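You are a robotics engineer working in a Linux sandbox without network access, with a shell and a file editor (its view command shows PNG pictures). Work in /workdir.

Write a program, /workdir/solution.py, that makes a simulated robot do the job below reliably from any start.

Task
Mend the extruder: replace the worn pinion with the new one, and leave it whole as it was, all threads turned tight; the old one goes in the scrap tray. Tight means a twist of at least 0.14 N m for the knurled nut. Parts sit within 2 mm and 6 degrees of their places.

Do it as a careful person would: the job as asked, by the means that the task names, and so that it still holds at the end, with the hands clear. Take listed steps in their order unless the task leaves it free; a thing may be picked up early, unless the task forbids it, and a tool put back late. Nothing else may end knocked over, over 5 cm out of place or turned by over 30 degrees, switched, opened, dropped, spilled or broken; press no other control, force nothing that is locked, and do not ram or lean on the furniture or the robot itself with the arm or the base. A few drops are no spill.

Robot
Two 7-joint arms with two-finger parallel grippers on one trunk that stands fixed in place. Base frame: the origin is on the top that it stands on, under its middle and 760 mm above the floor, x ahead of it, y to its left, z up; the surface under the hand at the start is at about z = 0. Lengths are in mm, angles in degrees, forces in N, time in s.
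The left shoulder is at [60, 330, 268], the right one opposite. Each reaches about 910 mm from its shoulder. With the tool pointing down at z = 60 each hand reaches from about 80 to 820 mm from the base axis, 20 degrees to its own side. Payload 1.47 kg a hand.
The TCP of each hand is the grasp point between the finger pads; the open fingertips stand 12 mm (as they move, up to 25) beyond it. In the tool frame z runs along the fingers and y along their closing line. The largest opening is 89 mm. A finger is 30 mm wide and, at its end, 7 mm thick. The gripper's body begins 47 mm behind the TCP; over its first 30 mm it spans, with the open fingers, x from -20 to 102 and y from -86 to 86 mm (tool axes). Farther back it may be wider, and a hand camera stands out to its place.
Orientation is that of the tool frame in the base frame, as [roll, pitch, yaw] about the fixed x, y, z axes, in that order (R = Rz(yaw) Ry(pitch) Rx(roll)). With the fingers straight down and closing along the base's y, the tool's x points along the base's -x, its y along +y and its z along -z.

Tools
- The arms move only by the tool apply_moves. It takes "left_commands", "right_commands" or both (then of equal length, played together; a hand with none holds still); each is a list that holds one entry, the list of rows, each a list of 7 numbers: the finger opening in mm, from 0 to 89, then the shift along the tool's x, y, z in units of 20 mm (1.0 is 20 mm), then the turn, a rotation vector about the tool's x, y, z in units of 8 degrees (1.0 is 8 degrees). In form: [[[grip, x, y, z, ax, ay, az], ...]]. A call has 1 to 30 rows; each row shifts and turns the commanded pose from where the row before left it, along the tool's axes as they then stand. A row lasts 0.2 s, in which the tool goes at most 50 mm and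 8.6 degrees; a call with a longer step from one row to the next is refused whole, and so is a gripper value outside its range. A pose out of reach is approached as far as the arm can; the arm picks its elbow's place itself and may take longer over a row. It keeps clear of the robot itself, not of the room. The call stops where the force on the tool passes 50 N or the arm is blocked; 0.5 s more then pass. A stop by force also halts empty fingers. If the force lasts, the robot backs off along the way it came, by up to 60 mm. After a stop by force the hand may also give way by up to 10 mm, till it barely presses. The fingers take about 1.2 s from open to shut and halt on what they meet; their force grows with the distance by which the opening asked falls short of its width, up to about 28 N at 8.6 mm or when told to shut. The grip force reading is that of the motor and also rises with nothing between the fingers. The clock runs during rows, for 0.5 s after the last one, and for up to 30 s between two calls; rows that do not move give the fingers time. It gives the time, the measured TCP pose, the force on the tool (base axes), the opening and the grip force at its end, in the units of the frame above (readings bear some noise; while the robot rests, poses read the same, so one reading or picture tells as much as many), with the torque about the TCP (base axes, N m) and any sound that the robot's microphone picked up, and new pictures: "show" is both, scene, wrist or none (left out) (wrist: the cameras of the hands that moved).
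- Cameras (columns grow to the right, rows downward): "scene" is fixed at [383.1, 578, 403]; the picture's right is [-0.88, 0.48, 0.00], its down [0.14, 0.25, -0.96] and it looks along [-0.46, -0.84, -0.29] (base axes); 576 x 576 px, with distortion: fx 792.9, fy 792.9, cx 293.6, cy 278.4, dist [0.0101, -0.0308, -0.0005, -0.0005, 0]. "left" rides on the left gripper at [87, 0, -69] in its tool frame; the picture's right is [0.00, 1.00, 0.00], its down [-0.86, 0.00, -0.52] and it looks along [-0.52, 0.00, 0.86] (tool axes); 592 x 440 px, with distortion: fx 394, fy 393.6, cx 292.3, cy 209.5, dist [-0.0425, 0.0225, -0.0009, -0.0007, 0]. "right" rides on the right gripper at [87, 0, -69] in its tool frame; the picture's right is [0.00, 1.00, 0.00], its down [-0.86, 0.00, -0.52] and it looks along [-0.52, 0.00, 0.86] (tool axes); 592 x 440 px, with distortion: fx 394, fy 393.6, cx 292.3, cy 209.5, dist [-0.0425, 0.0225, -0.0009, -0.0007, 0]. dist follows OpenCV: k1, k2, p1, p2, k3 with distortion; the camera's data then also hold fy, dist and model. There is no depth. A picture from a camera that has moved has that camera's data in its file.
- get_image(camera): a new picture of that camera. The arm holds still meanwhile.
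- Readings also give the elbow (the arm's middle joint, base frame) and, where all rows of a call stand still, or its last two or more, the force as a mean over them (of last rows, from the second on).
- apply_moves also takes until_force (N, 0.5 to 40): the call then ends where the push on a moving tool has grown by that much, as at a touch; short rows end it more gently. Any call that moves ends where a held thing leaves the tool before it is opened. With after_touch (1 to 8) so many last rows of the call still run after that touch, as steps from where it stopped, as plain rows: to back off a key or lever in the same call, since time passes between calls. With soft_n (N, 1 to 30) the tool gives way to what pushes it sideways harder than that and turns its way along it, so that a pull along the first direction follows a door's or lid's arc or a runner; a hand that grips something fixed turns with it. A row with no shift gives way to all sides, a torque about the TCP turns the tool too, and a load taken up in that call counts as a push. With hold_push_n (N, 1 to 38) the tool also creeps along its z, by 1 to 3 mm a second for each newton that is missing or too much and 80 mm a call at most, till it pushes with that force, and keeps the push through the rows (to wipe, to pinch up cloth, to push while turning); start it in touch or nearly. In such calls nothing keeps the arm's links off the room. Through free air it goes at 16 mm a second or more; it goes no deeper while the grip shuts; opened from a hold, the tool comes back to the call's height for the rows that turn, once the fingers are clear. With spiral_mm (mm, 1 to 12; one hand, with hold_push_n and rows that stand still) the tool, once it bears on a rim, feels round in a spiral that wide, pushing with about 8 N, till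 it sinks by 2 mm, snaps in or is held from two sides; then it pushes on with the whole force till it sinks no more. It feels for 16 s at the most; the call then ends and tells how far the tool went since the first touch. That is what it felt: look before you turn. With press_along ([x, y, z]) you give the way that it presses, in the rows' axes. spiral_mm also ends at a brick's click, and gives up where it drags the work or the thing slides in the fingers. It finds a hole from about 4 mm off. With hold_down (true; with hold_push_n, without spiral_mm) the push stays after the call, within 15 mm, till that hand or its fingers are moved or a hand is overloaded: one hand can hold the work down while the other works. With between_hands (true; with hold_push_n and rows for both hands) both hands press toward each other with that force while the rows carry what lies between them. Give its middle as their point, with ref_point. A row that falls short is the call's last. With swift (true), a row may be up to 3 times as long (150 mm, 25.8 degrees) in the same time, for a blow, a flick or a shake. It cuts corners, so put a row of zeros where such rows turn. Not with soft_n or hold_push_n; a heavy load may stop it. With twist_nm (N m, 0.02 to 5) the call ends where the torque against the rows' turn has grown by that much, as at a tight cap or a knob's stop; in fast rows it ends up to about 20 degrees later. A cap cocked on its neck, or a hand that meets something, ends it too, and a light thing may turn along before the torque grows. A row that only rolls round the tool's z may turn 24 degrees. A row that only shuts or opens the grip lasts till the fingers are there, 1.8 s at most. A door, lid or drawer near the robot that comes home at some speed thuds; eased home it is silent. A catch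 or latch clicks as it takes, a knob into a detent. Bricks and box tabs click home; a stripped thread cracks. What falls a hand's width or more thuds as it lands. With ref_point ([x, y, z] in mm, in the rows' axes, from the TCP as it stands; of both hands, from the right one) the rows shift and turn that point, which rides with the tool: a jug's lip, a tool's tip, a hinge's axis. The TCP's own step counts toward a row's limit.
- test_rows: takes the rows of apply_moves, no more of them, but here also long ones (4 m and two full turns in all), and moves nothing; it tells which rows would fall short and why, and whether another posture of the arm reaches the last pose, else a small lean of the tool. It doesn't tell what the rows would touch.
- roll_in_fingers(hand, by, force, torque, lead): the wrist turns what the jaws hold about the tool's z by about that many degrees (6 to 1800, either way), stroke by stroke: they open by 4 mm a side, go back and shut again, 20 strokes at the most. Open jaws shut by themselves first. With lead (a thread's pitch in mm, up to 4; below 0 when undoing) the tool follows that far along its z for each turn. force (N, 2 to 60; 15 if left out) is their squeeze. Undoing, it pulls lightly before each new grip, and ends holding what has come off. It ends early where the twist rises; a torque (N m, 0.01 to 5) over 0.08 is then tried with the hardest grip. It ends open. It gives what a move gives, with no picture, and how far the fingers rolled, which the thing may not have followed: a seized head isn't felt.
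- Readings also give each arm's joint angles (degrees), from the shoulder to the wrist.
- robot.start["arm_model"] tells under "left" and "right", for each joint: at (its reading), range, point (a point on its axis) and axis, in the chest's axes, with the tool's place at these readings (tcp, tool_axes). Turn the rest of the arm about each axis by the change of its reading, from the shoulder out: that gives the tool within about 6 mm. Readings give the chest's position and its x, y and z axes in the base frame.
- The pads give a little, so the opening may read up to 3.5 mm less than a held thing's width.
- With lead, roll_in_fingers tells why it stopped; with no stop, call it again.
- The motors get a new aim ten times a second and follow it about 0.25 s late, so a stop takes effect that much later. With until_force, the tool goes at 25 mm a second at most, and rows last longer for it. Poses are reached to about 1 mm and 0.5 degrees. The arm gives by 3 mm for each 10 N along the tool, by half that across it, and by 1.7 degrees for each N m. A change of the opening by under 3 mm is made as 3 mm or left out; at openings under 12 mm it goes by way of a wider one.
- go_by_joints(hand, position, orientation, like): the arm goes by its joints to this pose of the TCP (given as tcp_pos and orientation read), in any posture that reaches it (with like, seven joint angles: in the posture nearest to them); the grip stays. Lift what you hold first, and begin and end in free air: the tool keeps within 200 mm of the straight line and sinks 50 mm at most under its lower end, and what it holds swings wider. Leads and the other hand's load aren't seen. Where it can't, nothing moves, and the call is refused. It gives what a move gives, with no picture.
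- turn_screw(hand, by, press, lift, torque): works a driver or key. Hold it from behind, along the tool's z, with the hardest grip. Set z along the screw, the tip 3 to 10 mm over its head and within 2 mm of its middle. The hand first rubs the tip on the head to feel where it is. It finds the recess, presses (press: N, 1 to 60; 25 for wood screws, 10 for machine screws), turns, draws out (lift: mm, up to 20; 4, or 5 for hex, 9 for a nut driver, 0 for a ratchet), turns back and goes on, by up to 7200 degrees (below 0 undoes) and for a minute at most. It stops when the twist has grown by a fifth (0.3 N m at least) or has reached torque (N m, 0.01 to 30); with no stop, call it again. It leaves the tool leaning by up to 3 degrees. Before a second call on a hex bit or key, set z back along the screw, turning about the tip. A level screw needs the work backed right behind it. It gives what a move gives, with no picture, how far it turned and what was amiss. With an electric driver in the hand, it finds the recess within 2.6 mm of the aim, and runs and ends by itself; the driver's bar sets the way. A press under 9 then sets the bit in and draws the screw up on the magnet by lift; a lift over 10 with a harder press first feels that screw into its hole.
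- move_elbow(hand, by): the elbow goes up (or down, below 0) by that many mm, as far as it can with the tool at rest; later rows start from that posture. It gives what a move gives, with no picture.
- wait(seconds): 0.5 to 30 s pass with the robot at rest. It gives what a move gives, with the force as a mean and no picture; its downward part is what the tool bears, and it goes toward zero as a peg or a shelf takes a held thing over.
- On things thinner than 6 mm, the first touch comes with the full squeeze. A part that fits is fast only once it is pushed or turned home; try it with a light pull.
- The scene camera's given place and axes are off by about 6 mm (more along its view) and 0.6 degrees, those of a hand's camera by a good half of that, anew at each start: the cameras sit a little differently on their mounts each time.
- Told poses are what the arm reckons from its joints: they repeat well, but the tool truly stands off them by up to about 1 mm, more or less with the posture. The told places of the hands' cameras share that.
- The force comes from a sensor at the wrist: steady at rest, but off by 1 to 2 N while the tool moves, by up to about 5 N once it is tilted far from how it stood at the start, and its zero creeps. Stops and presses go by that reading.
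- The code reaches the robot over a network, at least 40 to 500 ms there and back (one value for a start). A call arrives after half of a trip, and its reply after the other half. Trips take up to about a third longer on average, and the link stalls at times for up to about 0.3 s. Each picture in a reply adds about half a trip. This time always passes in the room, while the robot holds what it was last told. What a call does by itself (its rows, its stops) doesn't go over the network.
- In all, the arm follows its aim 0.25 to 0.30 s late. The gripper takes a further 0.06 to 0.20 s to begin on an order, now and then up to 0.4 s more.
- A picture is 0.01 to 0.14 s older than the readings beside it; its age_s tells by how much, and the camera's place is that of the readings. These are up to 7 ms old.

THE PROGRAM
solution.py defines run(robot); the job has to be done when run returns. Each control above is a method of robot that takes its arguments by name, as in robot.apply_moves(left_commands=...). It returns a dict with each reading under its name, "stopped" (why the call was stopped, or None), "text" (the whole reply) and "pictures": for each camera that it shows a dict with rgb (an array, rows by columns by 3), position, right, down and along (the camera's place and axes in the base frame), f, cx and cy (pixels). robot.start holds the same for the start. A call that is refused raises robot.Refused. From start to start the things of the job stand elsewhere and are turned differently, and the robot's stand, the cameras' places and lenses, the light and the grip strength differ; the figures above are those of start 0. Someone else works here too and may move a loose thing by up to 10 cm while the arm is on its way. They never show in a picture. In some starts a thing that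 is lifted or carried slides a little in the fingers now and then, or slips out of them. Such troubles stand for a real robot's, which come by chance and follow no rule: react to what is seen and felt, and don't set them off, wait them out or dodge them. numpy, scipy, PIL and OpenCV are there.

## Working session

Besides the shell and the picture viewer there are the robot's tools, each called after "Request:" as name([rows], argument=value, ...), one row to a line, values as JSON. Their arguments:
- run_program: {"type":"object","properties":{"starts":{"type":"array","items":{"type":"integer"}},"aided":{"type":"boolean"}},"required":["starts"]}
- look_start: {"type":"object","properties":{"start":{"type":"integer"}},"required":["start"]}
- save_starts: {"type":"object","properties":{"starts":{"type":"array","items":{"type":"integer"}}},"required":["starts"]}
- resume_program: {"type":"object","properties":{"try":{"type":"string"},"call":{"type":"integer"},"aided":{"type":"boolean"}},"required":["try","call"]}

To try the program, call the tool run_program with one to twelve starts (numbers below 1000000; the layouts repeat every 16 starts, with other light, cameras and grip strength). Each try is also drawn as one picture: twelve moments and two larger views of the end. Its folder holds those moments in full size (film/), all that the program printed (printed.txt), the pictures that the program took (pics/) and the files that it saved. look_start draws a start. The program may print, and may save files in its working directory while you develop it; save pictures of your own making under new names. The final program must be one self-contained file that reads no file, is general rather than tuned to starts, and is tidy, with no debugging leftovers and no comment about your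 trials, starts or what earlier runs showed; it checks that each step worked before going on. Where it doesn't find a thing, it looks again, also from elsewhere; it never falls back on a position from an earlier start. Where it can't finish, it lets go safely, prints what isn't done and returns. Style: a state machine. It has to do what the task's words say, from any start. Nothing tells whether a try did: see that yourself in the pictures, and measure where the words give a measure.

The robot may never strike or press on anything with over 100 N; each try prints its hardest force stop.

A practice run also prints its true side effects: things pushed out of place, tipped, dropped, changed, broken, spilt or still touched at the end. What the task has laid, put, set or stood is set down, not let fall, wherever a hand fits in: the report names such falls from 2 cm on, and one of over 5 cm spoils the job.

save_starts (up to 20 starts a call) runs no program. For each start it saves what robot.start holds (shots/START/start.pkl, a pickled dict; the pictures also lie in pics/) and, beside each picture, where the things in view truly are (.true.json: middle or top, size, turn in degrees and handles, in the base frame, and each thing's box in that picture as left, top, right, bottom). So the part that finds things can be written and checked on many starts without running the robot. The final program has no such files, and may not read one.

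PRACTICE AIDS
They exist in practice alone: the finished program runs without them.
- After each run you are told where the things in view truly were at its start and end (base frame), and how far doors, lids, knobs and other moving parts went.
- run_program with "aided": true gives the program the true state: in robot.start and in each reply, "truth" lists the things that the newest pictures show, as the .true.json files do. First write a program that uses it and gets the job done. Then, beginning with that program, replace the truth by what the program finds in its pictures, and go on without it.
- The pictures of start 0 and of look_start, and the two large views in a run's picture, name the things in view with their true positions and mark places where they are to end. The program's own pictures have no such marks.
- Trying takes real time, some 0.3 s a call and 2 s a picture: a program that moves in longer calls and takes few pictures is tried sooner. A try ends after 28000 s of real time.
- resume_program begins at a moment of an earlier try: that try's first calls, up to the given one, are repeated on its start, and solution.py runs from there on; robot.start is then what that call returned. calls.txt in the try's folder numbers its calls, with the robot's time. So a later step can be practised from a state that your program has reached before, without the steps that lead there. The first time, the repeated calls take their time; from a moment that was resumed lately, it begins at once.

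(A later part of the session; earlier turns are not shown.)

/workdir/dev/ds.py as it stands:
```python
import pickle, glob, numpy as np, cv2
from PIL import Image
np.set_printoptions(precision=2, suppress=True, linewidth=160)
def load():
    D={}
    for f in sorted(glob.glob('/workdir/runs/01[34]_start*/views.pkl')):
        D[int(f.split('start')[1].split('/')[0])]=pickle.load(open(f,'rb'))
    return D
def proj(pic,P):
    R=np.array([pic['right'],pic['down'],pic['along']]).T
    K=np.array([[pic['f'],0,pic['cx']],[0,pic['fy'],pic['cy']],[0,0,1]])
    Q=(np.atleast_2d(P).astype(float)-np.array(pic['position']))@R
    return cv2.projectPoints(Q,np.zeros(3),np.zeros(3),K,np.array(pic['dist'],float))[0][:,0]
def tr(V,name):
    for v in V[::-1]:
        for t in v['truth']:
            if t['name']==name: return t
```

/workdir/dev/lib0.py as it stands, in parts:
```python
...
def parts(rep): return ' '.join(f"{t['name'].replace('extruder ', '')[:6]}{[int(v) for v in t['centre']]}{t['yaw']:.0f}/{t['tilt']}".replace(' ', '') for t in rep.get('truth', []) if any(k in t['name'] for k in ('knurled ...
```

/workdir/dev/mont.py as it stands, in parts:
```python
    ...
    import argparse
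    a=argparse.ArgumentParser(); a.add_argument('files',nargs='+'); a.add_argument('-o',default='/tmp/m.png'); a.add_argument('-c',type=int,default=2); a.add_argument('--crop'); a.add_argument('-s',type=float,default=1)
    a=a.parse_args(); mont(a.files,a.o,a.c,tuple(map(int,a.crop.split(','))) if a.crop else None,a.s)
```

Request:
run_program(starts=[98])

```text
start 98: the program ran to its end; ended at 70 s after 363 calls; force stops 0; side effects: none; picture: runs/016_start98/film.png
truly, at the start (base frame, mm): idler roller middle [132.0, -136.0, 58.0], turned -90.0 degrees; pinion middle [178.0, -18.0, 9.0], turned -119.0 degrees; extruder cover middle [132.0, -123.0, 72.0], turned -90.0 degrees; knurled nut middle [132.0, -93.0, 83.0], turned -90.0 degrees; knurled nut middle [132.0, -153.0, 83.0], turned -90.0 degrees; worn pinion middle [132.0, -120.0, 59.0], turned -90.0 degrees; scrap top [18.0, -184.0, 4.0], turned -96.0 degrees; bench power supply power switch middle [398.0, -400.0, 64.0], turned to -12.0 degrees (shut -12.0, open 12.0); bench power supply volts dial middle [394.0, -338.0, 62.0], turned to 0.0 degrees (shut 0.0, open 270.0); bench power supply middle [481.0, -360.0, 75.0], turned -90.0 degrees; test cradle clamp middle [300.0, -293.0, 87.0], turned to 105.0 degrees (shut 0.0, open 105.0); red banana plug middle [343.0, -380.0, 33.0], turned -90.0 degrees; small monitor power switch middle [565.0, 45.0, 109.0], turned to -12.0 degrees (shut -12.0, open 12.0); black banana plug middle [343.0, -340.0, 33.0], turned -90.0 degrees; red test lead middle [361.0, -421.0, 15.0]; plywood tag middle [345.0, -70.0, 3.0], turned -96.0 degrees
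truly, at the end (base frame, mm): idler roller middle [132.0, -136.0, 58.0], turned -90.0 degrees; pinion middle [178.0, -18.0, 9.0], turned -119.0 degrees; extruder cover middle [132.0, -123.0, 72.0], turned -90.0 degrees; knurled nut middle [132.0, -93.0, 83.0], turned -90.0 degrees; knurled nut middle [132.0, -153.0, 83.0], turned -90.0 degrees; worn pinion middle [132.0, -120.0, 59.0], turned -90.0 degrees; scrap top [18.0, -184.0, 4.0], turned -96.0 degrees; extruder body middle [132.0, -123.0, 45.0], turned -90.0 degrees; solder reel middle [262.0, 40.0, 36.0], turned -90.0 degrees; driver board middle [255.0, -60.0, 4.0], turned -82.0 degrees; soldering station power switch middle [310.0, 96.0, 59.0], turned to -12.0 degrees (shut -12.0, open 12.0); lithium cell middle [248.0, -181.0, 9.0], turned -85.0 degrees; soldering station heat dial middle [306.0, 134.0, 28.0], turned to 0.0 degrees (shut 0.0, open 180.0); plywood tag middle [345.0, -70.0, 3.0], turned -96.0 degrees; lithium cell middle [311.0, -191.0, 9.0], turned -85.0 degrees; scrap tray middle [18.0, -184.0, 11.0], turned -96.0 degrees
truly, parts that move: bench power supply power switch turns from -12 (shut) to 12 (open) degrees: -12 at the start, -12 to -12 on the way, -12 at the end; bench power supply volts dial turns from 0 (shut) to 270 (open) degrees: 0 at the start, 0 to 0 on the way, 0 at the end; test cradle clamp turns from 0 (shut) to 105 (open) degrees: 105 at the start, 105 to 105 on the way, 105 at the end; small monitor power switch turns from -12 (shut) to 12 (open) degrees: -12 at the start, -12 to -12 on the way, -12 at the end; soldering station power switch turns from -12 (shut) to 12 (open) degrees: -12 at the start, -12 to -12 on the way, -12 at the end; charger front sprung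 contact slides from 0 (shut) to 7 (open) mm: -0 at the start, -0 to -0 on the way, -0 at the end; soldering station heat dial turns from 0 (shut) to 180 (open) degrees: 0 at the start, 0 to 0 on the way, 0 at the end
, 'A0:87*', 'ok', 'ok', 'ok']
 tray (18, -184) 20 ['A-1:92', 'A-1:7*', 'ok', 'ok', 'ok', 'ok', 'ok', 'A-1:140']
 tray (50, -201) 0 ['A-1:8*', 'A-1:9', 'A-1:9*', 'A-1:54', 'A-1:8*', 'A-1:8', 'A-1:8*', 'A-1:8*']
 tray (50, -201) 20 ['A-1:89', 'A-1:23', 'ok', 'A-1:11', 'ok', 'B0:90', 'A-1:76', 'A-1:136']
 tray (129, -201) 0 ['A-1:22*', 'A-1:22*', 'A-1:22', 'A-1:22', 'A-1:22*', 'A-1:22*', 'A-1:22*', 'A-1:22*']
 tray (129, -201) 20 ['A-1:45', 'ok', 'ok', 'A-1:7*', 'ok', 'ok', 'A-1:80', 'A-1:110']
pin (89, 197) 0 ['B-1:38', 'B-1:8', 'C0:79*', 'C0:79*', 'C0:79*', 'D0:94', 'B-1:24']
pin (89, 197) 15 ['B-1:17', 'ok', 'ok', 'C0:71', 'D0:18*', 'D0:24*', 'B-1:3']
pin (89, 197) 30 ['ok', 'ok', 'ok', 'E0:25*', 'ok', 'ok', 'ok']
pin (89, 197) 45 ['ok', 'ok', 'ok', 'B-1:113*', 'B-1:159*', 'B0:57', 'ok']
pin (53, 137) 0 ['ok', 'ok', 'ok', 'ok', 'B0:16*', 'D0:24*', 'B0:57*']
pin (53, 137) 15 ['ok', 'ok', 'ok', 'ok', 'ok', 'ok', 'ok']
pin (53, 137) 30 ['ok', 'ok', 'ok', 'ok', 'ok', 'B0:96', 'ok']
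pin (53, 137) 45 ['ok', 'ok', 'ok', 'B-1:168*', 'B-1:135*', 'B-1:63', 'F0:76']
pin (95, 189) 0 ['B-1:29', 'B0:104', 'C0:68*', 'C0:68*', 'C0:68*', 'D0:83*', 'B-1:15']
pin (95, 189) 15 ['B-1:7*', 'ok', 'ok', 'C0:66', 'B0:22*', 'ok', 'B0:69*']
pin (95, 189) 30 ['ok', 'ok', 'ok', 'G0:21*', 'ok', 'ok', 'ok']
pin (95, 189) 45 ['ok', 'ok', 'ok', 'B-1:105*', 'B-1:140*', 'B0:64', 'ok']
pin (171, 100) 0 ['ok', 'ok', 'ok', 'ok', 'ok', 'ok', 'ok']
pin (171, 100) 15 ['ok', 'ok', 'ok', 'ok', 'ok', 'ok', 'ok']
pin (171, 100) 30 ['ok', 'ok', 'ok', 'ok', 'ok', 'ok', 'ok']
pin (171, 100) 45 ['ok', 'ok', 'ok', 'B0:80*', 'B0:63', 'ok', 'ok']
post (74, 54) 0 ['B0:24', 'ok', 'B0:86', 'ok', 'B0:24', 'ok', 'ok', 'ok']
post (74, 54) 25 ['ok', 'ok', 'ok', 'ok', 'B0:36', 'B0:19', 'B0:91', 'B0:25']
post (47, -60) 0 ['B-1:23', 'B0:45', 'B0:76', 'B0:45', 'ok', 'B0:45', 'B0:76', 'B0:45']
post (47, -60) 25 ['B0:36*', 'B0:42', 'B0:61', 'B0:72', 'B-1:26', 'B-1:60', 'B0:42', 'B0:41']
post (20, 40) 0 ['B-1:30', 'B-1:8', 'B-1:33', 'B-1:18', 'B-1:30', 'B0:99', 'B-1:18', 'B0:90']
post (20, 40) 25 ['B-1:13', 'B-1:10', 'B-1:16', 'B-1:11', 'B-1:44', 'B-1:68', 'B-1:51', 'B-1:33']
{'the arm would meet the other arm': 'A', "the arm would meet the robot's body": 'B', 'joint 2, 4 at its end (1 is at the shoulder)': 'C', 'joint 4, 7 at its end (1 is at the shoulder)': 'D', 'joint 1, 2, 4, 7 at its end (1 is at the shoulder)': 'E', 'joint 7 at its end (1 is at the shoulder)': 'F', 'joint 4 at its end (1 is at the shoulder)': 'G'}
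```

```bash
cd /workdir; head -30 runs/016_start98/printed.txt | tr -d "'"
```

```text
park (340, -370, 330)
 nut z 103 [ok, ok, ok, ok, ok, ok]
 nut z 150 [A0:40, A0:9, ok, ok, ok, ok]
 nut z 200 [A0:49, A0:16, A0:6, ok, ok, ok]
 tray (18, -184) 0 [A-1:57, A-1:57, A-1:57, A-1:102, A-1:59, A-1:72, A-1:54, A-1:65]
 tray (18, -184) 20 [A-1:86, A-1:52, A-1:11*, A-1:90*, A-1:58*, A-1:35*, A-1:125, A-1:120]
 tray (50, -201) 0 [A-1:63, A-1:69, A-1:61, A-1:97, A-1:70, A-1:72, A-1:69, A-1:76]
 tray (50, -201) 20 [A-1:82, A-1:53, A-1:76*, A-1:93, A-1:50*, A-1:82, A-1:122, A-1:112]
 tray (129, -201) 0 [A-1:34, A-1:36, A-1:67, A-1:31, A-1:37, A-1:30, A-1:45, A-1:34]
 tray (129, -201) 20 [A-1:28*, A-1:21*, A-1:62*, A-1:37*, A-1:24*, A-1:64, A-1:89, A-1:71]
park (300, -580, 330)
 nut z 103 [ok, ok, ok, ok, ok, ok]
 nut z 150 [ok, A0:39, ok, A0:4, ok, ok]
 nut z 200 [A0:16, A0:53, ok, ok, A0:6, A0:10]
 tray (18, -184) 0 [A-1:59, A-1:59, A-1:59, A-1:59, A-1:59, A-1:59, A-1:59, A-1:58]
 tray (18, -184) 20 [A-1:98, A-1:34, ok, ok, ok, ok, A-1:147*, A-1:150]
 tray (50, -201) 0 [A-1:65, A-1:65, A-1:65, A-1:68, A-1:66, A-1:66, A-1:65, A-1:65]
 tray (50, -201) 20 [A-1:95, A-1:43, ok, A-1:59, A-1:51*, A-1:26, A-1:145, A-1:143]
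 tray (129, -201) 0 [A-1:37, A-1:37, A-1:37, A-1:64, A-1:43, A-1:49, A-1:37, A-1:39]
 tray (129, -201) 20 [A-1:49, A-1:18*, A-1:33*, A-1:56*, A-1:13*, A-1:58, A-1:119, A-1:109]
park (100, -720, 330)
 nut z 103 [ok, ok, ok, ok, ok, ok]
 nut z 150 [ok, ok, ok, ok, ok, ok]
 nut z 200 [ok, A0:4, ok, ok, ok, ok]
 tray (18, -184) 0 [ok, ok, ok, A-1:41, A0:87*, ok, ok, ok]
 tray (18, -184) 20 [A-1:92, A-1:7*, ok, ok, ok, ok, ok, A-1:140]
 tray (50, -201) 0 [A-1:8*, A-1:9, A-1:9*, A-1:54, A-1:8*, A-1:8, A-1:8*, A-1:8*]
 tray (50, -201) 20 [A-1:89, A-1:23, ok, A-1:11, ok, B0:90, A-1:76, A-1:136]
 tray (129, -201) 0 [A-1:22*, A-1:22*, A-1:22, A-1:22, A-1:22*, A-1:22*, A-1:22*, A-1:22*]
 tray (129, -201) 20 [A-1:45, ok, ok, A-1:7*, ok, ok, A-1:80, A-1:110]
```

```bash
cd /workdir
cat dev/e7.py; echo ------; cat dev/e8.py; echo -----; cut -c1-200 runs/012_start0/printed.txt | tail -42; python3 - <<'E'
import pickle,glob
for f in sorted(glob.glob('/workdir/shots/*/start.pkl'))[:40:3]:
    d=pickle.load(open(f,'rb')); print(f.split('/')[-2],d['left_tcp_pos'],d['left_orientation'],d['right_tcp_pos'],d['right_orientation'],d['chest position'])
E
```

```text
def near(R, p, tol=0.35):
    p = np.array(p, float)
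    R.go(p)
    for i in range(3):
        e = p - R.p
        if np.abs(e[:2]).max() < tol: break
        R.by([0, 0, 2.0]); R.by(e + [0, 0, -2.0]); 
    R.cp = p
def probe(R, p, z1, f=3):
    near(R, p); p0 = R.p
    R.go([p[0], p[1], z1], step=0.7, until_force=f)
    print('probe', p0, '->', R.p, R.F, R.last['right_torque'], parts(R.last))
def run(robot):
    L, R = hands(robot)
    R.go([132, -70, 125], down(90), grip=22); near(R, [132, -70, 110]); R.go([132, -70, 83.5]); R.say()
    R.set(0); R.say(); R.by([0, 0, 50], step=10)
    R.go([205, -100, 133]); R.go([205, -100, 38]); R.go([205, -100, 28], step=1, until_force=3); R.say(); R.set(26); R.by([0, 0, 40])
    R.go([199, -37, 73], down(0)); R.go([199, -37, 33.5]); R.set(0); R.set(26); R.roll(90); R.set(0); R.say(); print(parts(R.pic()))
    R.go([199, -37, 130]); R.go([132, -70, 130]); print(parts(R.pic()))
    for d in ((0, 2), (0, 1.2), (2, 0), (1.2, 0), (0, 0)):
        probe(R, [132 + d[0], -70 + d[1], 111], 100); R.go([R.cp[0], R.cp[1], 113])
    probe(R, [132, -70, 111], 78); R.set(22); R.by([0, 0, 50]); print(parts(R.pic()))
    R.go([100, 140, 140], grip=42); R.go([100, 140, 26]); R.set(0); R.say(); R.go([100, 140, 140]); R.go([132, -73, 130]); print(parts(R.pic()))
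    for d in ((0, 2.2), (0, 1.4), (2.2, 0), (1.4, 0)):
        probe(R, [132 + d[0], -73 + d[1], 111], 100); R.go([R.cp[0], R.cp[1], 113])
    probe(R, [132, -73, 111], 88); R.set(42); R.by([0, 0, 50]); print(parts(R.pic()))
    R.go([159, 39, 140], down(0), grip=32); R.go([159, 39, 30]); R.set(0); R.set(32); R.roll(90); R.set(0); R.say(); R.go([159, 39, 140]); R.go([132, -43, 135]); print(parts(R.pic()))
    for d in ((0, 2.2), (0, 1.4), (2.2, 0), (1.4, 0)):
        probe(R, [132 + d[0], -43 + d[1], 118], 105); R.go([R.cp[0], R.cp[1], 120])
    R.roll(45); probe(R, [132, -43, 118], 105); R.pic()
------
def run(robot):
    L, R = hands(robot)
    Z = [0, 0, 0, 0, 0, 0]
    def P(): return ' '.join(x for x in parts(R.last).split() if x.startswith(('knurle[13', 'body')))
    R.by([0, 0, -0.7]); R.say()
    for i in range(15):
        pre = [] if i == 0 else [[31, *Z]] + [[31, 0, 0, 0, 0, 0, -22.5 / 8]] * 8 + [[31, *Z], [0, *Z]]
        if i < 9:
            rep = R.rows(pre + [[0, 0, 0, 0, 0, 0, 22.5 / 8]] * 8, twist_nm=0.08)
        else:
            R.rows(pre); rep = R.rows([[0, 0, 0, 0, 0, 0, 10 / 8]] * 18, twist_nm=0.08)
        R.say(i); print(P(), rep['stopped'])
        if rep['stopped']: break
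    for i in range(14):
        rep = R.rows([[0, 0, 0, 0, 0, 0, 2 / 8]] * 2 + [[0, *Z]] * 2); R.say('fine'); print(P(), extra(rep))
    R.set(31); R.say(); print(P())
    rep = R.take(robot.roll_in_fingers(hand='right', by=30, force=40, torque=0.3)); print(extra(rep)); R.say(); print(P())
    rep = R.take(robot.roll_in_fingers(hand='right', by=30, force=60, torque=0.6)); print(extra(rep)); R.say(); print(P())
    R.pic()
-----
9 t 533.5 p [131.8, -43.6, 110.1] o [-179.9, -0.1, -45.0] F [1.3, 1.8, 0.2] T [0.13, -0.01, -0.01] w 21.1 27.9 
knurle[132,-44,84]-89/1 body[132,-74,45]-90/1 None
10 t 542.2 p [131.7, -43.4, 110.0] o [-180.0, 0.0, -45.0] F [2.0, 2.4, 0.0] T [0.04, 0.06, 0.02] w 21.1 27.5 
knurle[132,-43,83]91/0 body[132,-73,45]-90/0 None
11 t 551.1 p [132.1, -43.1, 110.1] o [-179.9, 0.2, -41.5] F [0.9, 1.2, 0.2] T [-0.12, 0.08, -0.12] w 21.1 28.0 
knurle[131,-43,83]-85/0 body[132,-73,45]-89/0 stopped in row 18 (right hand): the torque grew by the amount asked; the commanded pose is now the measured one
fine t 552.7 p [132.6, -43.2, 110.1] o [-179.7, 0.1, -44.7] F [2.4, 1.3, 0.3] T [-0.07, 0.06, 0.09] w 21.1 27.8 
knurle[132,-43,83]-89/0 body[132,-73,45]-91/0 {'stopped': None, 't': 552.7}
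fine t 554.3 p [132.7, -43.1, 109.6] o [-179.8, -0.1, -48.8] F [1.6, 1.8, 0.2] T [0.05, 0.0, 0.14] w 21.1 28.0 
knurle[132,-43,83]-93/0 body[132,-73,45]-91/0 {'stopped': None, 't': 554.3}
fine t 555.9 p [132.7, -43.1, 109.7] o [-180.0, 0.0, -52.8] F [1.7, 0.8, 0.4] T [-0.01, 0.14, 0.18] w 21.1 27.9 
knurle[132,-43,83]-97/0 body[132,-73,45]-91/0 {'stopped': None, 't': 555.9}
fine t 557.5 p [132.6, -43.3, 109.8] o [-179.9, 0.1, -56.6] F [1.6, 0.7, 0.2] T [0.02, 0.02, 0.18] w 21.1 27.7 
knurle[132,-43,83]-100/0 body[132,-73,45]-91/0 {'stopped': None, 't': 557.5}
fine t 559.2 p [132.7, -43.1, 109.6] o [-179.9, 0.2, -60.8] F [0.8, 0.1, 0.4] T [-0.08, 0.08, 0.25] w 21.1 28.0 
knurle[132,-43,83]-104/0 body[132,-73,45]-91/0 {'stopped': None, 't': 559.2}
fine t 560.8 p [132.7, -43.2, 109.7] o [-179.9, 0.1, -64.9] F [1.8, 1.6, 0.2] T [-0.04, 0.06, 0.24] w 21.6 27.7 
knurle[132,-43,83]-106/0 body[132,-73,45]-91/0 {'stopped': None, 't': 560.8}
fine t 562.4 p [132.7, -43.1, 109.7] o [-180.0, 0.1, -68.9] F [1.4, 0.3, 0.5] T [-0.08, 0.18, 0.31] w 21.6 28.4 
knurle[132,-43,83]-109/0 body[132,-73,45]-91/0 {'stopped': None, 't': 562.4}
fine t 564.0 p [132.6, -43.2, 109.8] o [-179.8, 0.2, -72.6] F [1.0, 1.0, 0.1] T [-0.05, 0.04, 0.28] w 21.6 28.0 
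knurle[132,-43,83]-112/0 body[132,-73,45]-91/0 {'stopped': None, 't': 564.0}
fine t 565.6 p [132.8, -43.2, 109.7] o [180.0, 0.0, -76.6] F [2.0, 1.6, 0.4] T [-0.06, 0.06, 0.22] w 22.0 28.0 
knurle[132,-43,83]-112/0 body[132,-73,45]-91/0 {'stopped': None, 't': 565.6}
fine t 567.2 p [133.0, -43.4, 109.7] o [179.9, 0.4, -80.9] F [1.9, 1.0, 0.4] T [-0.02, 0.05, 0.2] w 22.0 28.2 
knurle[132,-43,83]-112/0 body[132,-73,45]-91/0 {'stopped': None, 't': 567.2}
fine t 568.8 p [132.8, -43.0, 109.7] o [-180.0, 0.1, -84.8] F [2.2, 1.3, 0.1] T [-0.01, 0.06, 0.17] w 22.0 27.9 
knurle[132,-43,83]-113/0 body[132,-73,45]-91/0 {'stopped': None, 't': 568.8}
fine t 570.5 p [132.7, -43.3, 109.7] o [-179.9, 0.3, -88.7] F [1.4, 1.4, 0.2] T [-0.13, 0.11, 0.15] w 22.0 27.7 
knurle[132,-43,83]-113/0 body[132,-73,45]-91/0 {'stopped': None, 't': 570.5}
fine t 572.1 p [133.0, -43.4, 109.6] o [180.0, 0.2, -93.0] F [0.9, 0.6, 0.3] T [-0.09, 0.15, 0.1] w 21.6 27.8 
knurle[132,-43,83]-113/0 body[132,-73,45]-91/0 {'stopped': None, 't': 572.1}
fine t 573.7 p [133.0, -43.2, 109.6] o [-179.9, 0.0, -96.8] F [2.7, 1.4, 0.5] T [-0.03, -0.05, 0.13] w 21.1 28.0 
knurle[132,-43,83]-113/0 body[132,-73,45]-91/0 {'stopped': None, 't': 573.7}
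 t 575.0 p [132.2, -43.8, 109.6] o [179.8, 0.1, -97.1] F [0.7, 0.4, 0.3] T [-0.07, 0.09, 0.01] w 30.4 0.1 
knurle[132,-43,83]-112/0 body[132,-73,45]-90/0
{'stopped': 'the twist at the wrist rose to the torque asked for', 't': 588.1, 'fingers rolled': 1.0, 'strokes': 2}
 t 588.1 p [132.4, -43.9, 109.5] o [179.7, 0.3, -105.0] F [0.9, 0.7, 0.2] T [-0.11, 0.12, 0.0] w 32.8 0.1 
knurle[131,-43,83]-111/0 body[132,-73,45]-89/0
{'stopped': None, 't': 594.5, 'fingers rolled': 30.0, 'strokes': 1}
 t 594.5 p [132.8, -43.8, 109.5] o [179.7, 0.1, -135.3] F [0.9, 0.7, 0.2] T [-0.1, 0.12, 0.0] w 32.3 0.0 
knurle[133,-43,83]-114/0 body[132,-73,45]-91/0
0 [461.8, -26.4, 344.3] [-180.0, 0.0, 180.0] [334.2, -484.7, 276.4] [-179.8, -0.1, 179.8] [-0.0, 0.1, 267.9]
11 [462.6, -14.8, 348.9] [180.0, 0.0, -180.0] [421.8, -482.2, 286.3] [180.0, 0.0, -180.0] [-0.1, -0.0, 267.9]
14 [462.4, -29.1, 333.2] [-179.9, 0.0, 180.0] [436.4, -409.3, 358.1] [180.0, -0.1, 180.0] [0.1, 0.1, 267.8]
17 [380.1, 95.2, 330.0] [180.0, 0.0, 180.0] [370.7, -276.6, 349.3] [-180.0, 0.0, -179.9] [0.0, -0.1, 268.1]
2 [462.3, -22.5, 359.6] [180.0, 0.0, -180.0] [439.6, -478.8, 310.2] [-180.0, 0.1, -180.0] [-0.1, 0.1, 267.8]
22 [384.5, 74.0, 353.6] [180.0, 0.0, 180.0] [413.0, -209.3, 268.0] [180.0, 0.0, 179.9] [-0.2, 0.1, 267.9]
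25 [375.9, 109.5, 365.1] [179.9, -0.1, 179.9] [423.4, -325.1, 276.0] [180.0, 0.1, 180.0] [0.1, -0.2, 267.9]
28 [436.9, 150.6, 269.0] [-180.0, 0.0, 179.9] [328.8, -212.6, 356.1] [-180.0, -0.1, -180.0] [0.2, -0.1, 267.7]
30 [462.5, 25.2, 299.1] [180.0, 0.0, 180.0] [340.9, -312.8, 365.8] [-180.0, 0.0, 180.0] [0.1, 0.1, 268.0]
4 [381.7, 87.1, 293.2] [180.0, 0.0, -180.0] [392.7, -245.0, 333.0] [180.0, 0.0, -179.9] [-0.2, 0.2, 268.1]
6 [376.0, 109.4, 297.3] [180.0, 0.0, -180.0] [401.5, -231.2, 283.4] [-179.9, 0.0, 180.0] [-0.1, -0.1, 268.0]
8 [381.2, 91.2, 322.0] [-180.0, 0.0, -180.0] [353.5, -298.2, 324.0] [180.0, 0.0, 180.0] [0.1, 0.1, 268.1]
```

```bash
cd /workdir; cat > /tmp/a.py <<'E'
import sys; sys.path.insert(0,'/workdir/dev')
from ds import *
D=load()
rows=[]
for s,V in D.items():
    row=[]
    for v in V[1:9]:
        ts=[t for t in v['truth'] if t['name']=='knurled nut']
        if not ts: continue
        t=max(ts,key=lambda t:t['centre'][1])
        c=np.array(t['centre'])+[0,0,7]
        u,w=proj(v['pic'],c)[0]
        d=np.linalg.norm(c-v['pic']['position']); r=394*22/d
        M=np.array([[2*r/110,0,u-r],[0,2*r/110,w-r]])
        c=cv2.warpAffine(v['pic']['rgb'],M,(110,110),flags=cv2.WARP_INVERSE_MAP|cv2.INTER_CUBIC)
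        cv2.putText(c,f"{s}{v['tag']}",(0,10),0,.4,(0,255,255)); row.append(c)
    row+= [np.zeros((110,110,3),np.uint8)]*(8-len(row)); rows.append(np.hstack(row))
im=np.vstack([rows[i] for i in (0,2,3,6,7,10,11)])
f=im.astype(np.float32); b=(f[...,2]-f[...,0])/(f[...,2]+f[...,0]+20)
b=np.clip(b*300+100,0,255).astype(np.uint8)
Image.fromarray(np.hstack([im,np.dstack([b]*3)[:,330:]])).save('/tmp/m.png')
E
python3 /tmp/a.py
```

```text
(no output)
```

View /tmp/m.png

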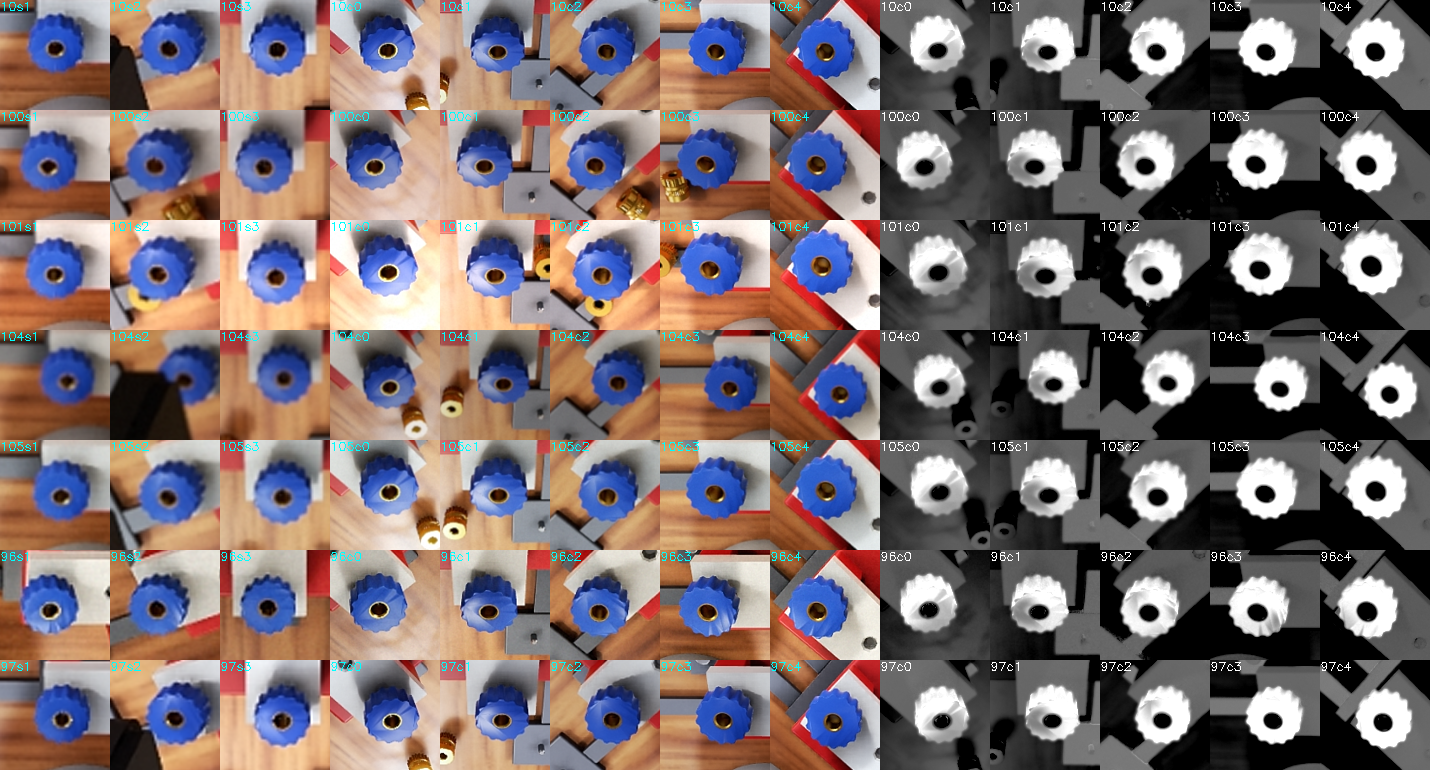

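```bash
mkdir -p /workdir/src; cd /workdir; cat > src/a_head.py <<'E'
"""Mend the extruder: swap its worn pinion for the new one and close it up again.

The left hand does the work, guided by its own camera and by touch; the right arm stands aside.
Lengths are in mm, angles in degrees, forces in N and twists in N m, all in the base frame.
"""
from dataclasses import dataclass, field
from enum import Enum, auto
from itertools import combinations, product

import cv2
import numpy as np
from scipy import ndimage
from scipy.optimize import least_squares
from scipy.spatial.transform import Rotation

# The extruder and its parts.
STUD_SPACING = 60.0
SHAFT_OFFSET = 3.0
NUT_SEAT, COVER_SEAT, PINION_SEAT = 76.0, 68.0, 50.0
STUD_TOP, SHAFT_TOP = 84.0, 72.2
NUT_DIAMETER, NUT_HEIGHT, NUT_BORE = 22.0, 14.0, 7.4
PINION_DIAMETER, PINION_HEIGHT, PINION_BORE = 16.0, 17.0, 5.2
COVER_LENGTH, COVER_WIDTH, COVER_HEIGHT, COVER_BORE = 76.0, 30.0, 8.0, 5.5
TRAY_LENGTH, TRAY_WIDTH, TRAY_RIM, TRAY_FLOOR = 98.0, 78.0, 22.0, 4.0
THREAD_PITCH = 0.8
TWIST_NEEDED, TWIST_AIM = 0.14, 0.21

# The hand, in its tool frame.
FINGER_REACH, FINGER_HALF_WIDTH = 25.0, 15.0
CAMERA_PLACE = np.array([87.0, 0.0, -69.0])
UP = np.array([0.0, 0.0, 1.0])


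def heading(angle):
    """The level unit vector at this angle from the base's x axis."""
    return np.array([np.cos(np.radians(angle)), np.sin(np.radians(angle)), 0.0])


def angle_of(vector):
    return float(np.degrees(np.arctan2(vector[1], vector[0])))


def wrap(angle, period=360.0):
    return (angle + period / 2) % period - period / 2


def gap(a, b):
    """The level distance between two points."""
    return float(np.hypot(a[0] - b[0], a[1] - b[1]))


def at_height(point, z):
    return np.array([point[0], point[1], z], float)


E
cat > src/b_view.py <<'E'
# ---------------------------------------------------------------------------------------------
# Pictures
# ---------------------------------------------------------------------------------------------

class View:
    """A picture of the hand camera. `mount` is the shared correction of the camera's told pose."""

    def __init__(self, picture, opening, mount):
        self.rgb = np.asarray(picture["rgb"], np.float32)
        self.told_place = np.array(picture["position"], float)
        self.told_axes = np.array([picture["right"], picture["down"], picture["along"]], float).T
        self.matrix = np.array([[picture["f"], 0, picture["cx"]],
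                                [0, picture.get("fy", picture["f"]), picture["cy"]], [0, 0, 1.0]])
        self.distortion = np.array(picture.get("dist", [0.0] * 5), float)
        self.mount = mount
        self.clear = self._beside_fingers(opening)

    def _beside_fingers(self, opening):
        """The mask of the pixels that the fingers leave free."""
        tool_to_camera = np.array([[0, 1, 0], [-0.856, 0, -0.517], [-0.517, 0, 0.856]])
        tip = np.interp(opening, [40, 70, 89], [FINGER_REACH, 21, 13]) + 3
        mask = np.ones(self.rgb.shape[:2], np.uint8)
        for side in (-1, 1):
            corners = [(x, side * (opening / 2 + out), z) for x in (-19, 19)
                       for out, z in ((-2, tip), (11, tip), (-2, -45), (36, -45))]
            pixels = self._pixels((np.array(corners) - CAMERA_PLACE) @ tool_to_camera.T)
            cv2.fillConvexPoly(mask, cv2.convexHull(pixels.astype(np.int32)), 0)
        return mask

    def _pixels(self, local):
        depth = np.maximum(local[..., 2], 1.0)
        x, y = np.clip(local[..., 0] / depth, -1.2, 1.2), np.clip(local[..., 1] / depth, -1.2, 1.2)
        k1, k2, p1, p2, k3 = self.distortion
        r2 = x * x + y * y
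        radial = 1 + r2 * (k1 + r2 * (k2 + r2 * k3))
        u = x * radial + 2 * p1 * x * y + p2 * (r2 + 2 * x * x)
        v = y * radial + 2 * p2 * x * y + p1 * (r2 + 2 * y * y)
        return np.stack([u, v], -1) * np.diag(self.matrix)[:2] + self.matrix[:2, 2]

    def pose(self, mount=None):
        mount = self.mount if mount is None else mount
        turn = Rotation.from_rotvec(mount[3:], degrees=True).as_matrix()
        return self.told_place + self.told_axes @ mount[:3], self.told_axes @ turn

    def project(self, points, mount=None):
        place, axes = self.pose(mount)
        return self._pixels((np.asarray(points, float) - place) @ axes)

    def ray(self, pixel):
        flat = cv2.undistortPoints(np.array([[pixel]], float), self.matrix, self.distortion)[0, 0]
        way = self.pose()[1] @ np.append(flat, 1.0)
        return way / np.linalg.norm(way)

    def locate(self, pixel, z):
        """The point at height z that this pixel shows."""
        place, way = self.pose()[0], self.ray(pixel)
        return place + way * (z - place[2]) / min(way[2], -1e-3)

    def sample(self, image, points):
        """An image of this view read at a 2-D array of points, and which of them are in sight."""
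        pixels = self.project(points).astype(np.float32)
        values = cv2.remap(image, pixels, None, cv2.INTER_LINEAR, borderMode=cv2.BORDER_REPLICATE)
        return values, cv2.remap(self.clear, pixels, None, cv2.INTER_NEAREST) > 0

    def smooth(self, sigma=0.8):
        return cv2.GaussianBlur(self.rgb, (0, 0), sigma)


def level_grid(centre, half, step, yaw=0.0):
    """Points of a level square about centre; columns run along yaw, rows across it."""
    ticks = np.arange(-half, half + step / 2, step)
    return centre + ticks[None, :, None] * heading(yaw) + ticks[:, None, None] * heading(yaw + 90)


def triangulate(sightings):
    """The point nearest to the rays of these (view, pixel) pairs."""
    normal, moment = np.zeros((3, 3)), np.zeros(3)
    for view, pixel in sightings:
        across = np.eye(3) - np.outer(view.ray(pixel), view.ray(pixel))
        normal += across
        moment += across @ view.pose()[0]
    return np.linalg.lstsq(normal, moment, rcond=None)[0]


def hue_and_saturation(rgb):
    red, green, blue = np.moveaxis(rgb, -1, 0)
    hue = np.degrees(np.arctan2(np.sqrt(3) * (green - blue), 2 * red - green - blue))
    return hue.astype(np.float32), (np.ptp(rgb, axis=-1) / (rgb.max(-1) + 8)).astype(np.float32)


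def blueness(rgb):
    return (rgb[..., 2] - rgb[..., 0]) / (rgb[..., 2] + rgb[..., 0] + 20)


def hue_over_bench(view):
    """How much yellower than the wood around it each pixel is, and its saturation."""
    hue, saturation = hue_and_saturation(view.smooth(1.0))
    woody = (hue > 8) & (hue < 42) & (saturation > 0.2) & (view.clear > 0)
    local = np.full_like(hue, np.median(hue[woody]) if woody.any() else 25.0)
    for band in (12, 6):
        weight = (woody & (np.abs(hue - local) < band)).astype(np.float32)
        local += cv2.blur((hue - local) * weight, (71, 71)) / (cv2.blur(weight, (71, 71)) + 0.02)
    return hue - local, saturation


def circle(radius, count=48, centre=(0.0, 0.0)):
    """An outline: rows of a point and its normal, (x, y, nx, ny)."""
    turn = np.linspace(0, 2 * np.pi, count, endpoint=False)
    normals = np.c_[np.cos(turn), np.sin(turn)]
    return np.c_[centre + radius * normals, normals]


def rectangle(length, width, step=2.0):
    along, across = (np.arange(-size / 2 + 2, size / 2 - 1.9, step) for size in (length, width))
    return np.array([(x, side * width / 2, 0, side) for side in (-1, 1) for x in along]
                    + [(side * length / 2, y, side, 0) for side in (-1, 1) for y in across])


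def fit_outline(view, image, outline, centre, yaw=0.0, reaches=(2.0, 1.2, 0.8)):
    """Pull a level outline onto the edges of an image.

    Returns its centre, its yaw and the share of the outline that lies on an edge.
    """
    centre, share = np.array(centre, float), 0.0
    for reach in reaches:
        axes = np.array([heading(yaw), heading(yaw + 90)])
        points, normals = outline[:, :2] @ axes, outline[:, 2:] @ axes
        offsets = np.arange(-reach - 0.5, reach + 0.55, 0.1)
        profiles, seen = view.sample(image, centre + points[:, None] + offsets[:, None] * normals[:, None])
        slopes = ndimage.gaussian_filter1d(np.atleast_3d(profiles), 2.5, axis=1, order=1, mode="nearest")
        strength = np.linalg.norm(slopes, axis=2)[:, 4:-4]
        best = strength.argmax(1)
        usable = seen[:, len(offsets) // 2] & (best > 0) & (best < strength.shape[1] - 1)
        if usable.sum() < 8:
            return centre, yaw, 0.0
        found = offsets[4:-4][best][usable]
        lever = np.radians(np.cross(points, normals)[:, 2])
        design = np.c_[normals[:, :2], lever, np.ones(len(lever))][usable]
        weights = np.ones(len(found))
        for _ in range(6):
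            step = np.linalg.solve((design.T * weights) @ design + 1e-2 * np.eye(4), (design.T * weights) @ found)
            misfit = found - design @ step
            weights = 1 / (1 + (misfit / (0.2 * reach)) ** 2)
        centre[:2] += step[:2]
        yaw += step[2]
        share = float((np.abs(misfit) < 0.3).sum() / len(outline))
    return centre, yaw, share


E
cat > src/c_find.py <<'E'
# ---------------------------------------------------------------------------------------------
# Finding things
# ---------------------------------------------------------------------------------------------

def find_nuts(view, top):
    """The bores of all blue nuts in a view, taking their top faces to lie at this height."""
    blue = blueness(view.smooth(0.6))
    labels, count = ndimage.label(blue < 0.15)
    sizes = np.bincount(labels.ravel())
    bores = []
    for label in np.flatnonzero((sizes > 12) & (sizes < 2500)):
        bore = view.locate(np.argwhere(labels == label).mean(0)[::-1], top)
        collar, seen = view.sample(blue, bore + np.c_[circle(6.5)[:, :2], np.zeros(48)][None])
        if seen.mean() > 0.6 and (collar[seen] > 0.15).mean() > 0.9:
            bore, _, share = fit_outline(view, blue, circle(NUT_BORE / 2), bore)
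            if share > 0.6:
                bores.append(bore)
    return bores


def find_nut_pair(view):
    """The two nuts on the extruder, ordered along the base's y, or None."""
    for pair in combinations(find_nuts(view, NUT_SEAT + NUT_HEIGHT), 2):
        if abs(gap(*pair) - STUD_SPACING) < 5:
            return sorted(pair, key=lambda bore: bore[1])
    return None


def calibrate(views, mount):
    """Correct the camera's mount from views of both nuts; returns their tops and the misfit."""
    pairs = [(view, pair) for view in views if (pair := find_nut_pair(view))]
    pixels = [view.project(pair) for view, pair in pairs]
    top = NUT_SEAT + NUT_HEIGHT

    def misfits(unknowns):
        nuts = unknowns[6:].reshape(2, 3)
        seen = [(view.project(nuts, unknowns[:6]) - pixel).ravel() for (view, _), pixel in zip(pairs, pixels)]
        priors = [unknowns[:3] / 3.0, unknowns[3:6] / 0.4, (nuts[:, 2] - top) / 1.0]
        return np.concatenate(seen + priors)

    guess = np.r_[mount, np.median([pair for _, pair in pairs], axis=0).ravel()]
    result = least_squares(misfits, guess, loss="soft_l1")
    mount[:] = result.x[:6]
    return result.x[6:].reshape(2, 3), float(np.median(np.abs(result.fun[:-8]))), len(pairs)


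E
cat > dev/build.sh <<'E'
#!/bin/sh
cd /workdir; cat src/[a-z]_*.py > dev/sol.py
E
chmod +x dev/build.sh; dev/build.sh; cat > /tmp/a.py <<'E'
import sys,time; sys.path.insert(0,'/workdir/dev')
from ds import *
import sol
D=load()
for s,V in D.items():
    mount=np.zeros(6); t0=time.time()
    views=[sol.View(v['pic'],v['w'],mount) for v in V[:9]]
    nuts,mis,n=sol.calibrate(views,mount)
    c=tr(V,'extruder cover')['centre']
    print(s,n,'mis %.2f'%mis,mount,(nuts-[c[0],c[1],90]).ravel(),'%.1fs'%(time.time()-t0), np.array([np.abs(np.array(p)-nuts)[:,:2].max() if (p:=sol.find_nut_pair(v)) else -1 for v in views]))
V=D[98]; ims=[]
for v in (V[1],V[5]):
    w=sol.View(v['pic'],v['w'],mount); im=v['pic']['rgb'].copy(); im[w.clear==0]//=2; im[w.clear==0,1]+=80; ims.append(im)
Image.fromarray(np.hstack(ims)).save('/tmp/m.png')
E
python3 /tmp/a.py
```

```text
10 7 mis 0.26 [-0.04  0.71 -0.66 -0.28 -0.14  0.07] [ -0.6  -29.43  -0.06  -0.39  30.37  -0.08] 0.2s [ 0.21  0.39 -1.   -1.    0.41  0.3   0.21  0.16  0.18]
14 6 mis 0.13 [ 1.27  1.46 -0.46 -0.13 -0.27  0.03] [  0.35 -30.32   0.02   0.23  29.57  -0.27] 0.2s [ 0.1   0.42 -1.   -1.    0.3  -1.    0.14  0.17  0.11]
100 6 mis 0.18 [ 4.52 -0.38  3.42  0.15 -0.36  0.11] [  0.62 -30.87   0.27   0.6   29.15  -0.04] 0.1s [ 0.19  0.25 -1.   -1.    0.19 -1.    0.11  0.13  0.29]
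101 4 mis 0.12 [ 0.13  1.2   7.31  0.03 -0.    0.02] [ -0.01 -30.68   0.05  -0.05  30.31  -0.23] 0.1s [-1.   -1.   -1.   -1.    0.23 -1.    0.22  0.17  0.06]
102 5 mis 0.08 [ 4.27 -1.31  3.02  0.06 -0.1  -0.12] [ -0.64 -29.4    0.18  -0.55  30.45   0.11] 0.1s [ 0.23  0.62 -1.    0.1   0.57 -1.    0.14  0.08  0.12]
103 6 mis 0.16 [-1.78  3.68  0.98 -0.03 -0.47 -0.2 ] [  0.5  -30.4    0.22   0.4   29.05  -0.32] 0.2s [ 0.29  0.26 -1.   -1.    0.74 -1.    0.31  0.2   0.37]
104 6 mis 0.25 [-2.87 -2.03 -7.86 -0.14 -0.32 -0.05] [  0.19 -30.74   0.04   0.42  29.13   0.07] 0.1s [ 0.31  0.3  -1.   -1.   -1.   -1.    0.15  0.27  0.34]
105 6 mis 0.15 [-0.11  0.22  7.77 -0.02 -0.36  0.46] [ -0.14 -30.68   0.13  -0.15  29.08  -0.02] 0.2s [ 0.17  0.47 -1.   -1.    0.79 -1.    0.28  0.14  0.15]
107 5 mis 0.19 [-0.12 -1.46  8.3   0.12  0.13 -0.12] [  0.15 -29.57   0.13  -0.24  30.28   0.  ] 0.1s [-1.    0.26 -1.   -1.   -1.   -1.    0.4   0.21  0.15]
108 4 mis 0.10 [ 2.17 -5.13 -3.42  0.05  0.13 -0.03] [ -0.08 -29.73   0.02   0.21  29.71   0.08] 0.2s [ 0.28 -1.   -1.   -1.   -1.   -1.    0.09  0.23  0.05]
96 6 mis 0.42 [ 2.73 -3.6   4.19 -0.42  0.06  0.19] [ -0.51 -30.95   0.47  -0.29  29.     0.14] 0.1s [-1.    0.63 -1.    0.54  0.27 -1.    0.33  0.29  0.47]
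97 7 mis 0.27 [-2.31 -2.17 -0.7   0.11 -0.13 -0.27] [ -0.07 -29.69   0.22  -0.22  29.79  -0.26] 0.2s [ 0.34  0.62 -1.   -1.    0.39 -1.    0.15  0.22  0.39]
98 5 mis 0.13 [-0.61 -2.25 -2.53  0.14  0.   -0.08] [  0.24 -30.27   0.11   0.1   29.95  -0.06] 0.1s [-1.   -1.   -1.   -1.    0.19  0.1   0.21  0.08  0.3 ]
99 4 mis 0.05 [ 3.51  0.41  0.45 -0.22 -0.    0.28] [  0.47 -30.28   0.07   0.44  29.46   0.  ] 0.1s [ 0.15 -1.   -1.   -1.   -1.   -1.    0.06  0.03  0.07]
```

```bash
cd /workdir; cat > /tmp/a.py <<'E'
import sys,time; sys.path.insert(0,'/workdir/dev')
from ds import *
import sol
from sol import *
D=load()
for s in (101,108,99,104):
  V=D[s]
  for v in V[:9]:
    view=sol.View(v['pic'],v['w'],np.zeros(6))
    blue = blueness(view.smooth(0.6))
    labels, count = ndimage.label(blue < 0.15)
    sizes = np.bincount(labels.ravel()); o=[]
    for label in np.flatnonzero((sizes > 12) & (sizes < 2500)):
        bore = view.locate(np.argwhere(labels == label).mean(0)[::-1], 90)
        collar, seen = view.sample(blue, bore + np.c_[circle(6.5)[:, :2], np.zeros(48)][None])
        b2, _, share = fit_outline(view, blue, circle(NUT_BORE / 2), bore)
        if (collar>0.15).mean()>.6: o.append('%s n%d seen%.2f col%.2f sh%.2f'%(b2[:2].round(0),sizes[label],seen.mean(),(collar>0.15).mean(),share))
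    print(s,v['tag'],o)
V=D[98]; ims=[]
for v in (V[1],V[5]):
    w=sol.View(v['pic'],v['w'],np.zeros(6)); im=v['pic']['rgb'].copy(); im[w.clear==0]//=2; im[w.clear==0,1]+=80; ims.append(im)
Image.fromarray(np.hstack(ims)).save('/tmp/m.png')
E
python3 /tmp/a.py
```

```text
101 s0 ['[132. -62.] n74 seen0.75 col1.00 sh0.85', '[132.   1.] n64 seen1.00 col1.00 sh0.48']
101 s1 ['[ 272. -173.] n38 seen1.00 col0.88 sh0.52', '[131.   7.] n71 seen1.00 col1.00 sh0.35', '[131. -55.] n72 seen1.00 col1.00 sh0.29']
101 s2 ['[ 263. -234.] n29 seen0.56 col0.90 sh0.42', '[ 260. -202.] n40 seen1.00 col1.00 sh0.27', '[133. -52.] n70 seen1.00 col1.00 sh0.44', '[133.   9.] n72 seen0.46 col1.00 sh0.23']
101 s3 ['[ 236. -200.] n36 seen1.00 col1.00 sh0.56', '[132. -54.] n82 seen1.00 col1.00 sh0.62', '[132.   8.] n90 seen1.00 col1.00 sh0.21']
101 c0 ['[131. -57.] n485 seen1.00 col1.00 sh1.00', '[130.   7.] n361 seen1.00 col0.94 sh0.94']
101 c1 ['[132. -56.] n588 seen1.00 col1.00 sh1.00']
101 c2 ['[132. -55.] n352 seen1.00 col1.00 sh0.92', '[133.   8.] n271 seen1.00 col1.00 sh0.90']
101 c3 ['[134.   9.] n408 seen1.00 col1.00 sh1.00', '[134. -55.] n421 seen1.00 col1.00 sh1.00']
101 c4 ['[133.  10.] n457 seen1.00 col1.00 sh1.00', '[134. -54.] n278 seen1.00 col1.00 sh1.00']
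108 s0 ['[127.   3.] n53 seen1.00 col1.00 sh0.90', '[128.  62.] n58 seen1.00 col1.00 sh0.83']
108 s1 ['[ 326. -180.] n52 seen0.56 col0.71 sh0.00', '[ 265. -156.] n26 seen1.00 col1.00 sh0.40', '[ 264. -171.] n26 seen1.00 col0.90 sh0.60', '[ 263. -126.] n30 seen1.00 col0.81 sh0.29', '[128.  60.] n71 seen1.00 col1.00 sh0.38', '[128.  -0.] n61 seen1.00 col1.00 sh0.81']
108 s2 ['[ 253. -201.] n33 seen1.00 col1.00 sh0.60', '[ 254. -186.] n26 seen1.00 col1.00 sh0.38', '[ 253. -156.] n35 seen1.00 col0.65 sh0.23', '[130.   0.] n59 seen1.00 col1.00 sh0.52']
108 s3 ['[ 234. -226.] n19 seen0.56 col0.90 sh0.00', '[ 235. -197.] n29 seen1.00 col1.00 sh0.54', '[ 236. -182.] n27 seen1.00 col1.00 sh0.54', '[ 234. -151.] n38 seen1.00 col0.81 sh0.75', '[134.   0.] n79 seen1.00 col1.00 sh0.31']
108 c0 ['[138.   0.] n376 seen1.00 col1.00 sh1.00', '[138.  60.] n299 seen1.00 col1.00 sh0.33']
108 c1 ['[134.   3.] n452 seen1.00 col1.00 sh1.00']
108 c2 ['[130.   3.] n283 seen1.00 col1.00 sh1.00', '[130.  62.] n228 seen1.00 col1.00 sh0.94']
108 c3 ['[126.  59.] n344 seen1.00 col1.00 sh0.94', '[126.  -0.] n302 seen1.00 col1.00 sh0.92']
108 c4 ['[126.  54.] n380 seen1.00 col1.00 sh1.00', '[126.  -5.] n217 seen1.00 col1.00 sh1.00']
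99 s0 ['[136. -51.] n60 seen1.00 col1.00 sh0.83', '[136.   9.] n49 seen1.00 col1.00 sh0.92']
99 s1 ['[ 274. -195.] n26 seen1.00 col0.90 sh0.48', '[ 271. -164.] n35 seen1.00 col0.81 sh0.21', '[136. -50.] n77 seen1.00 col1.00 sh0.52', '[135.  10.] n60 seen1.00 col1.00 sh0.75']
99 s2 ['[ 263. -227.] n26 seen0.67 col1.00 sh0.44', '[ 260. -197.] n39 seen1.00 col0.94 sh0.35', '[136. -51.] n67 seen1.00 col1.00 sh0.35', '[135.  11.] n60 seen0.38 col1.00 sh0.00']
99 s3 ['[ 238. -198.] n39 seen1.00 col1.00 sh0.60', '[ 281. -193.] n35 seen1.00 col0.65 sh0.52', '[136. -56.] n73 seen1.00 col1.00 sh0.35', '[135.   3.] n73 seen1.00 col1.00 sh0.54']
99 c0 ['[134. -56.] n398 seen1.00 col1.00 sh1.00', '[133.   3.] n301 seen1.00 col1.00 sh0.56']
99 c1 ['[136. -54.] n476 seen1.00 col1.00 sh1.00']
99 c2 ['[136. -52.] n316 seen1.00 col1.00 sh1.00', '[135.   8.] n234 seen1.00 col1.00 sh0.85']
99 c3 ['[133.  10.] n345 seen1.00 col1.00 sh1.00', '[134. -50.] n373 seen1.00 col1.00 sh0.96']
99 c4 ['[131.  10.] n387 seen1.00 col1.00 sh1.00', '[131. -50.] n237 seen1.00 col1.00 sh1.00']
104 s0 ['[130. -53.] n56 seen1.00 col1.00 sh0.90', '[130.   5.] n42 seen1.00 col1.00 sh0.79']
104 s1 ['[ 268. -199.] n31 seen0.77 col0.69 sh0.58', '[ 266. -169.] n30 seen1.00 col0.81 sh0.44', '[133.   1.] n55 seen1.00 col1.00 sh0.90', '[133. -57.] n65 seen1.00 col1.00 sh0.85']
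104 s2 ['[ 253. -246.] n30 seen1.00 col1.00 sh0.65', '[ 254. -231.] n32 seen1.00 col1.00 sh0.48', '[ 252. -201.] n30 seen1.00 col0.92 sh0.29', '[131. -59.] n46 seen1.00 col1.00 sh0.42']
104 s3 ['[ 231. -223.] n28 seen0.69 col1.00 sh0.46', '[ 228. -193.] n29 seen1.00 col1.00 sh0.67', '[ 264. -193.] n14 seen1.00 col0.67 sh0.54', '[ 256. -193.] n13 seen1.00 col0.90 sh0.56', '[128. -53.] n60 seen1.00 col1.00 sh0.48', '[129.   5.] n62 seen1.00 col1.00 sh0.69']
104 c0 ['[132. -48.] n342 seen1.00 col1.00 sh1.00', '[131.   8.] n293 seen1.00 col1.00 sh0.25']
104 c1 ['[129. -50.] n413 seen1.00 col1.00 sh1.00', '[129.   7.] n356 seen1.00 col0.92 sh0.77']
104 c2 ['[129. -54.] n282 seen1.00 col1.00 sh0.75', '[129.   3.] n203 seen1.00 col1.00 sh0.69']
104 c3 ['[130.   1.] n303 seen1.00 col1.00 sh0.92', '[130. -56.] n313 seen1.00 col1.00 sh0.81']
104 c4 ['[133.   0.] n324 seen1.00 col1.00 sh1.00', '[133. -57.] n203 seen1.00 col1.00 sh1.00']
```

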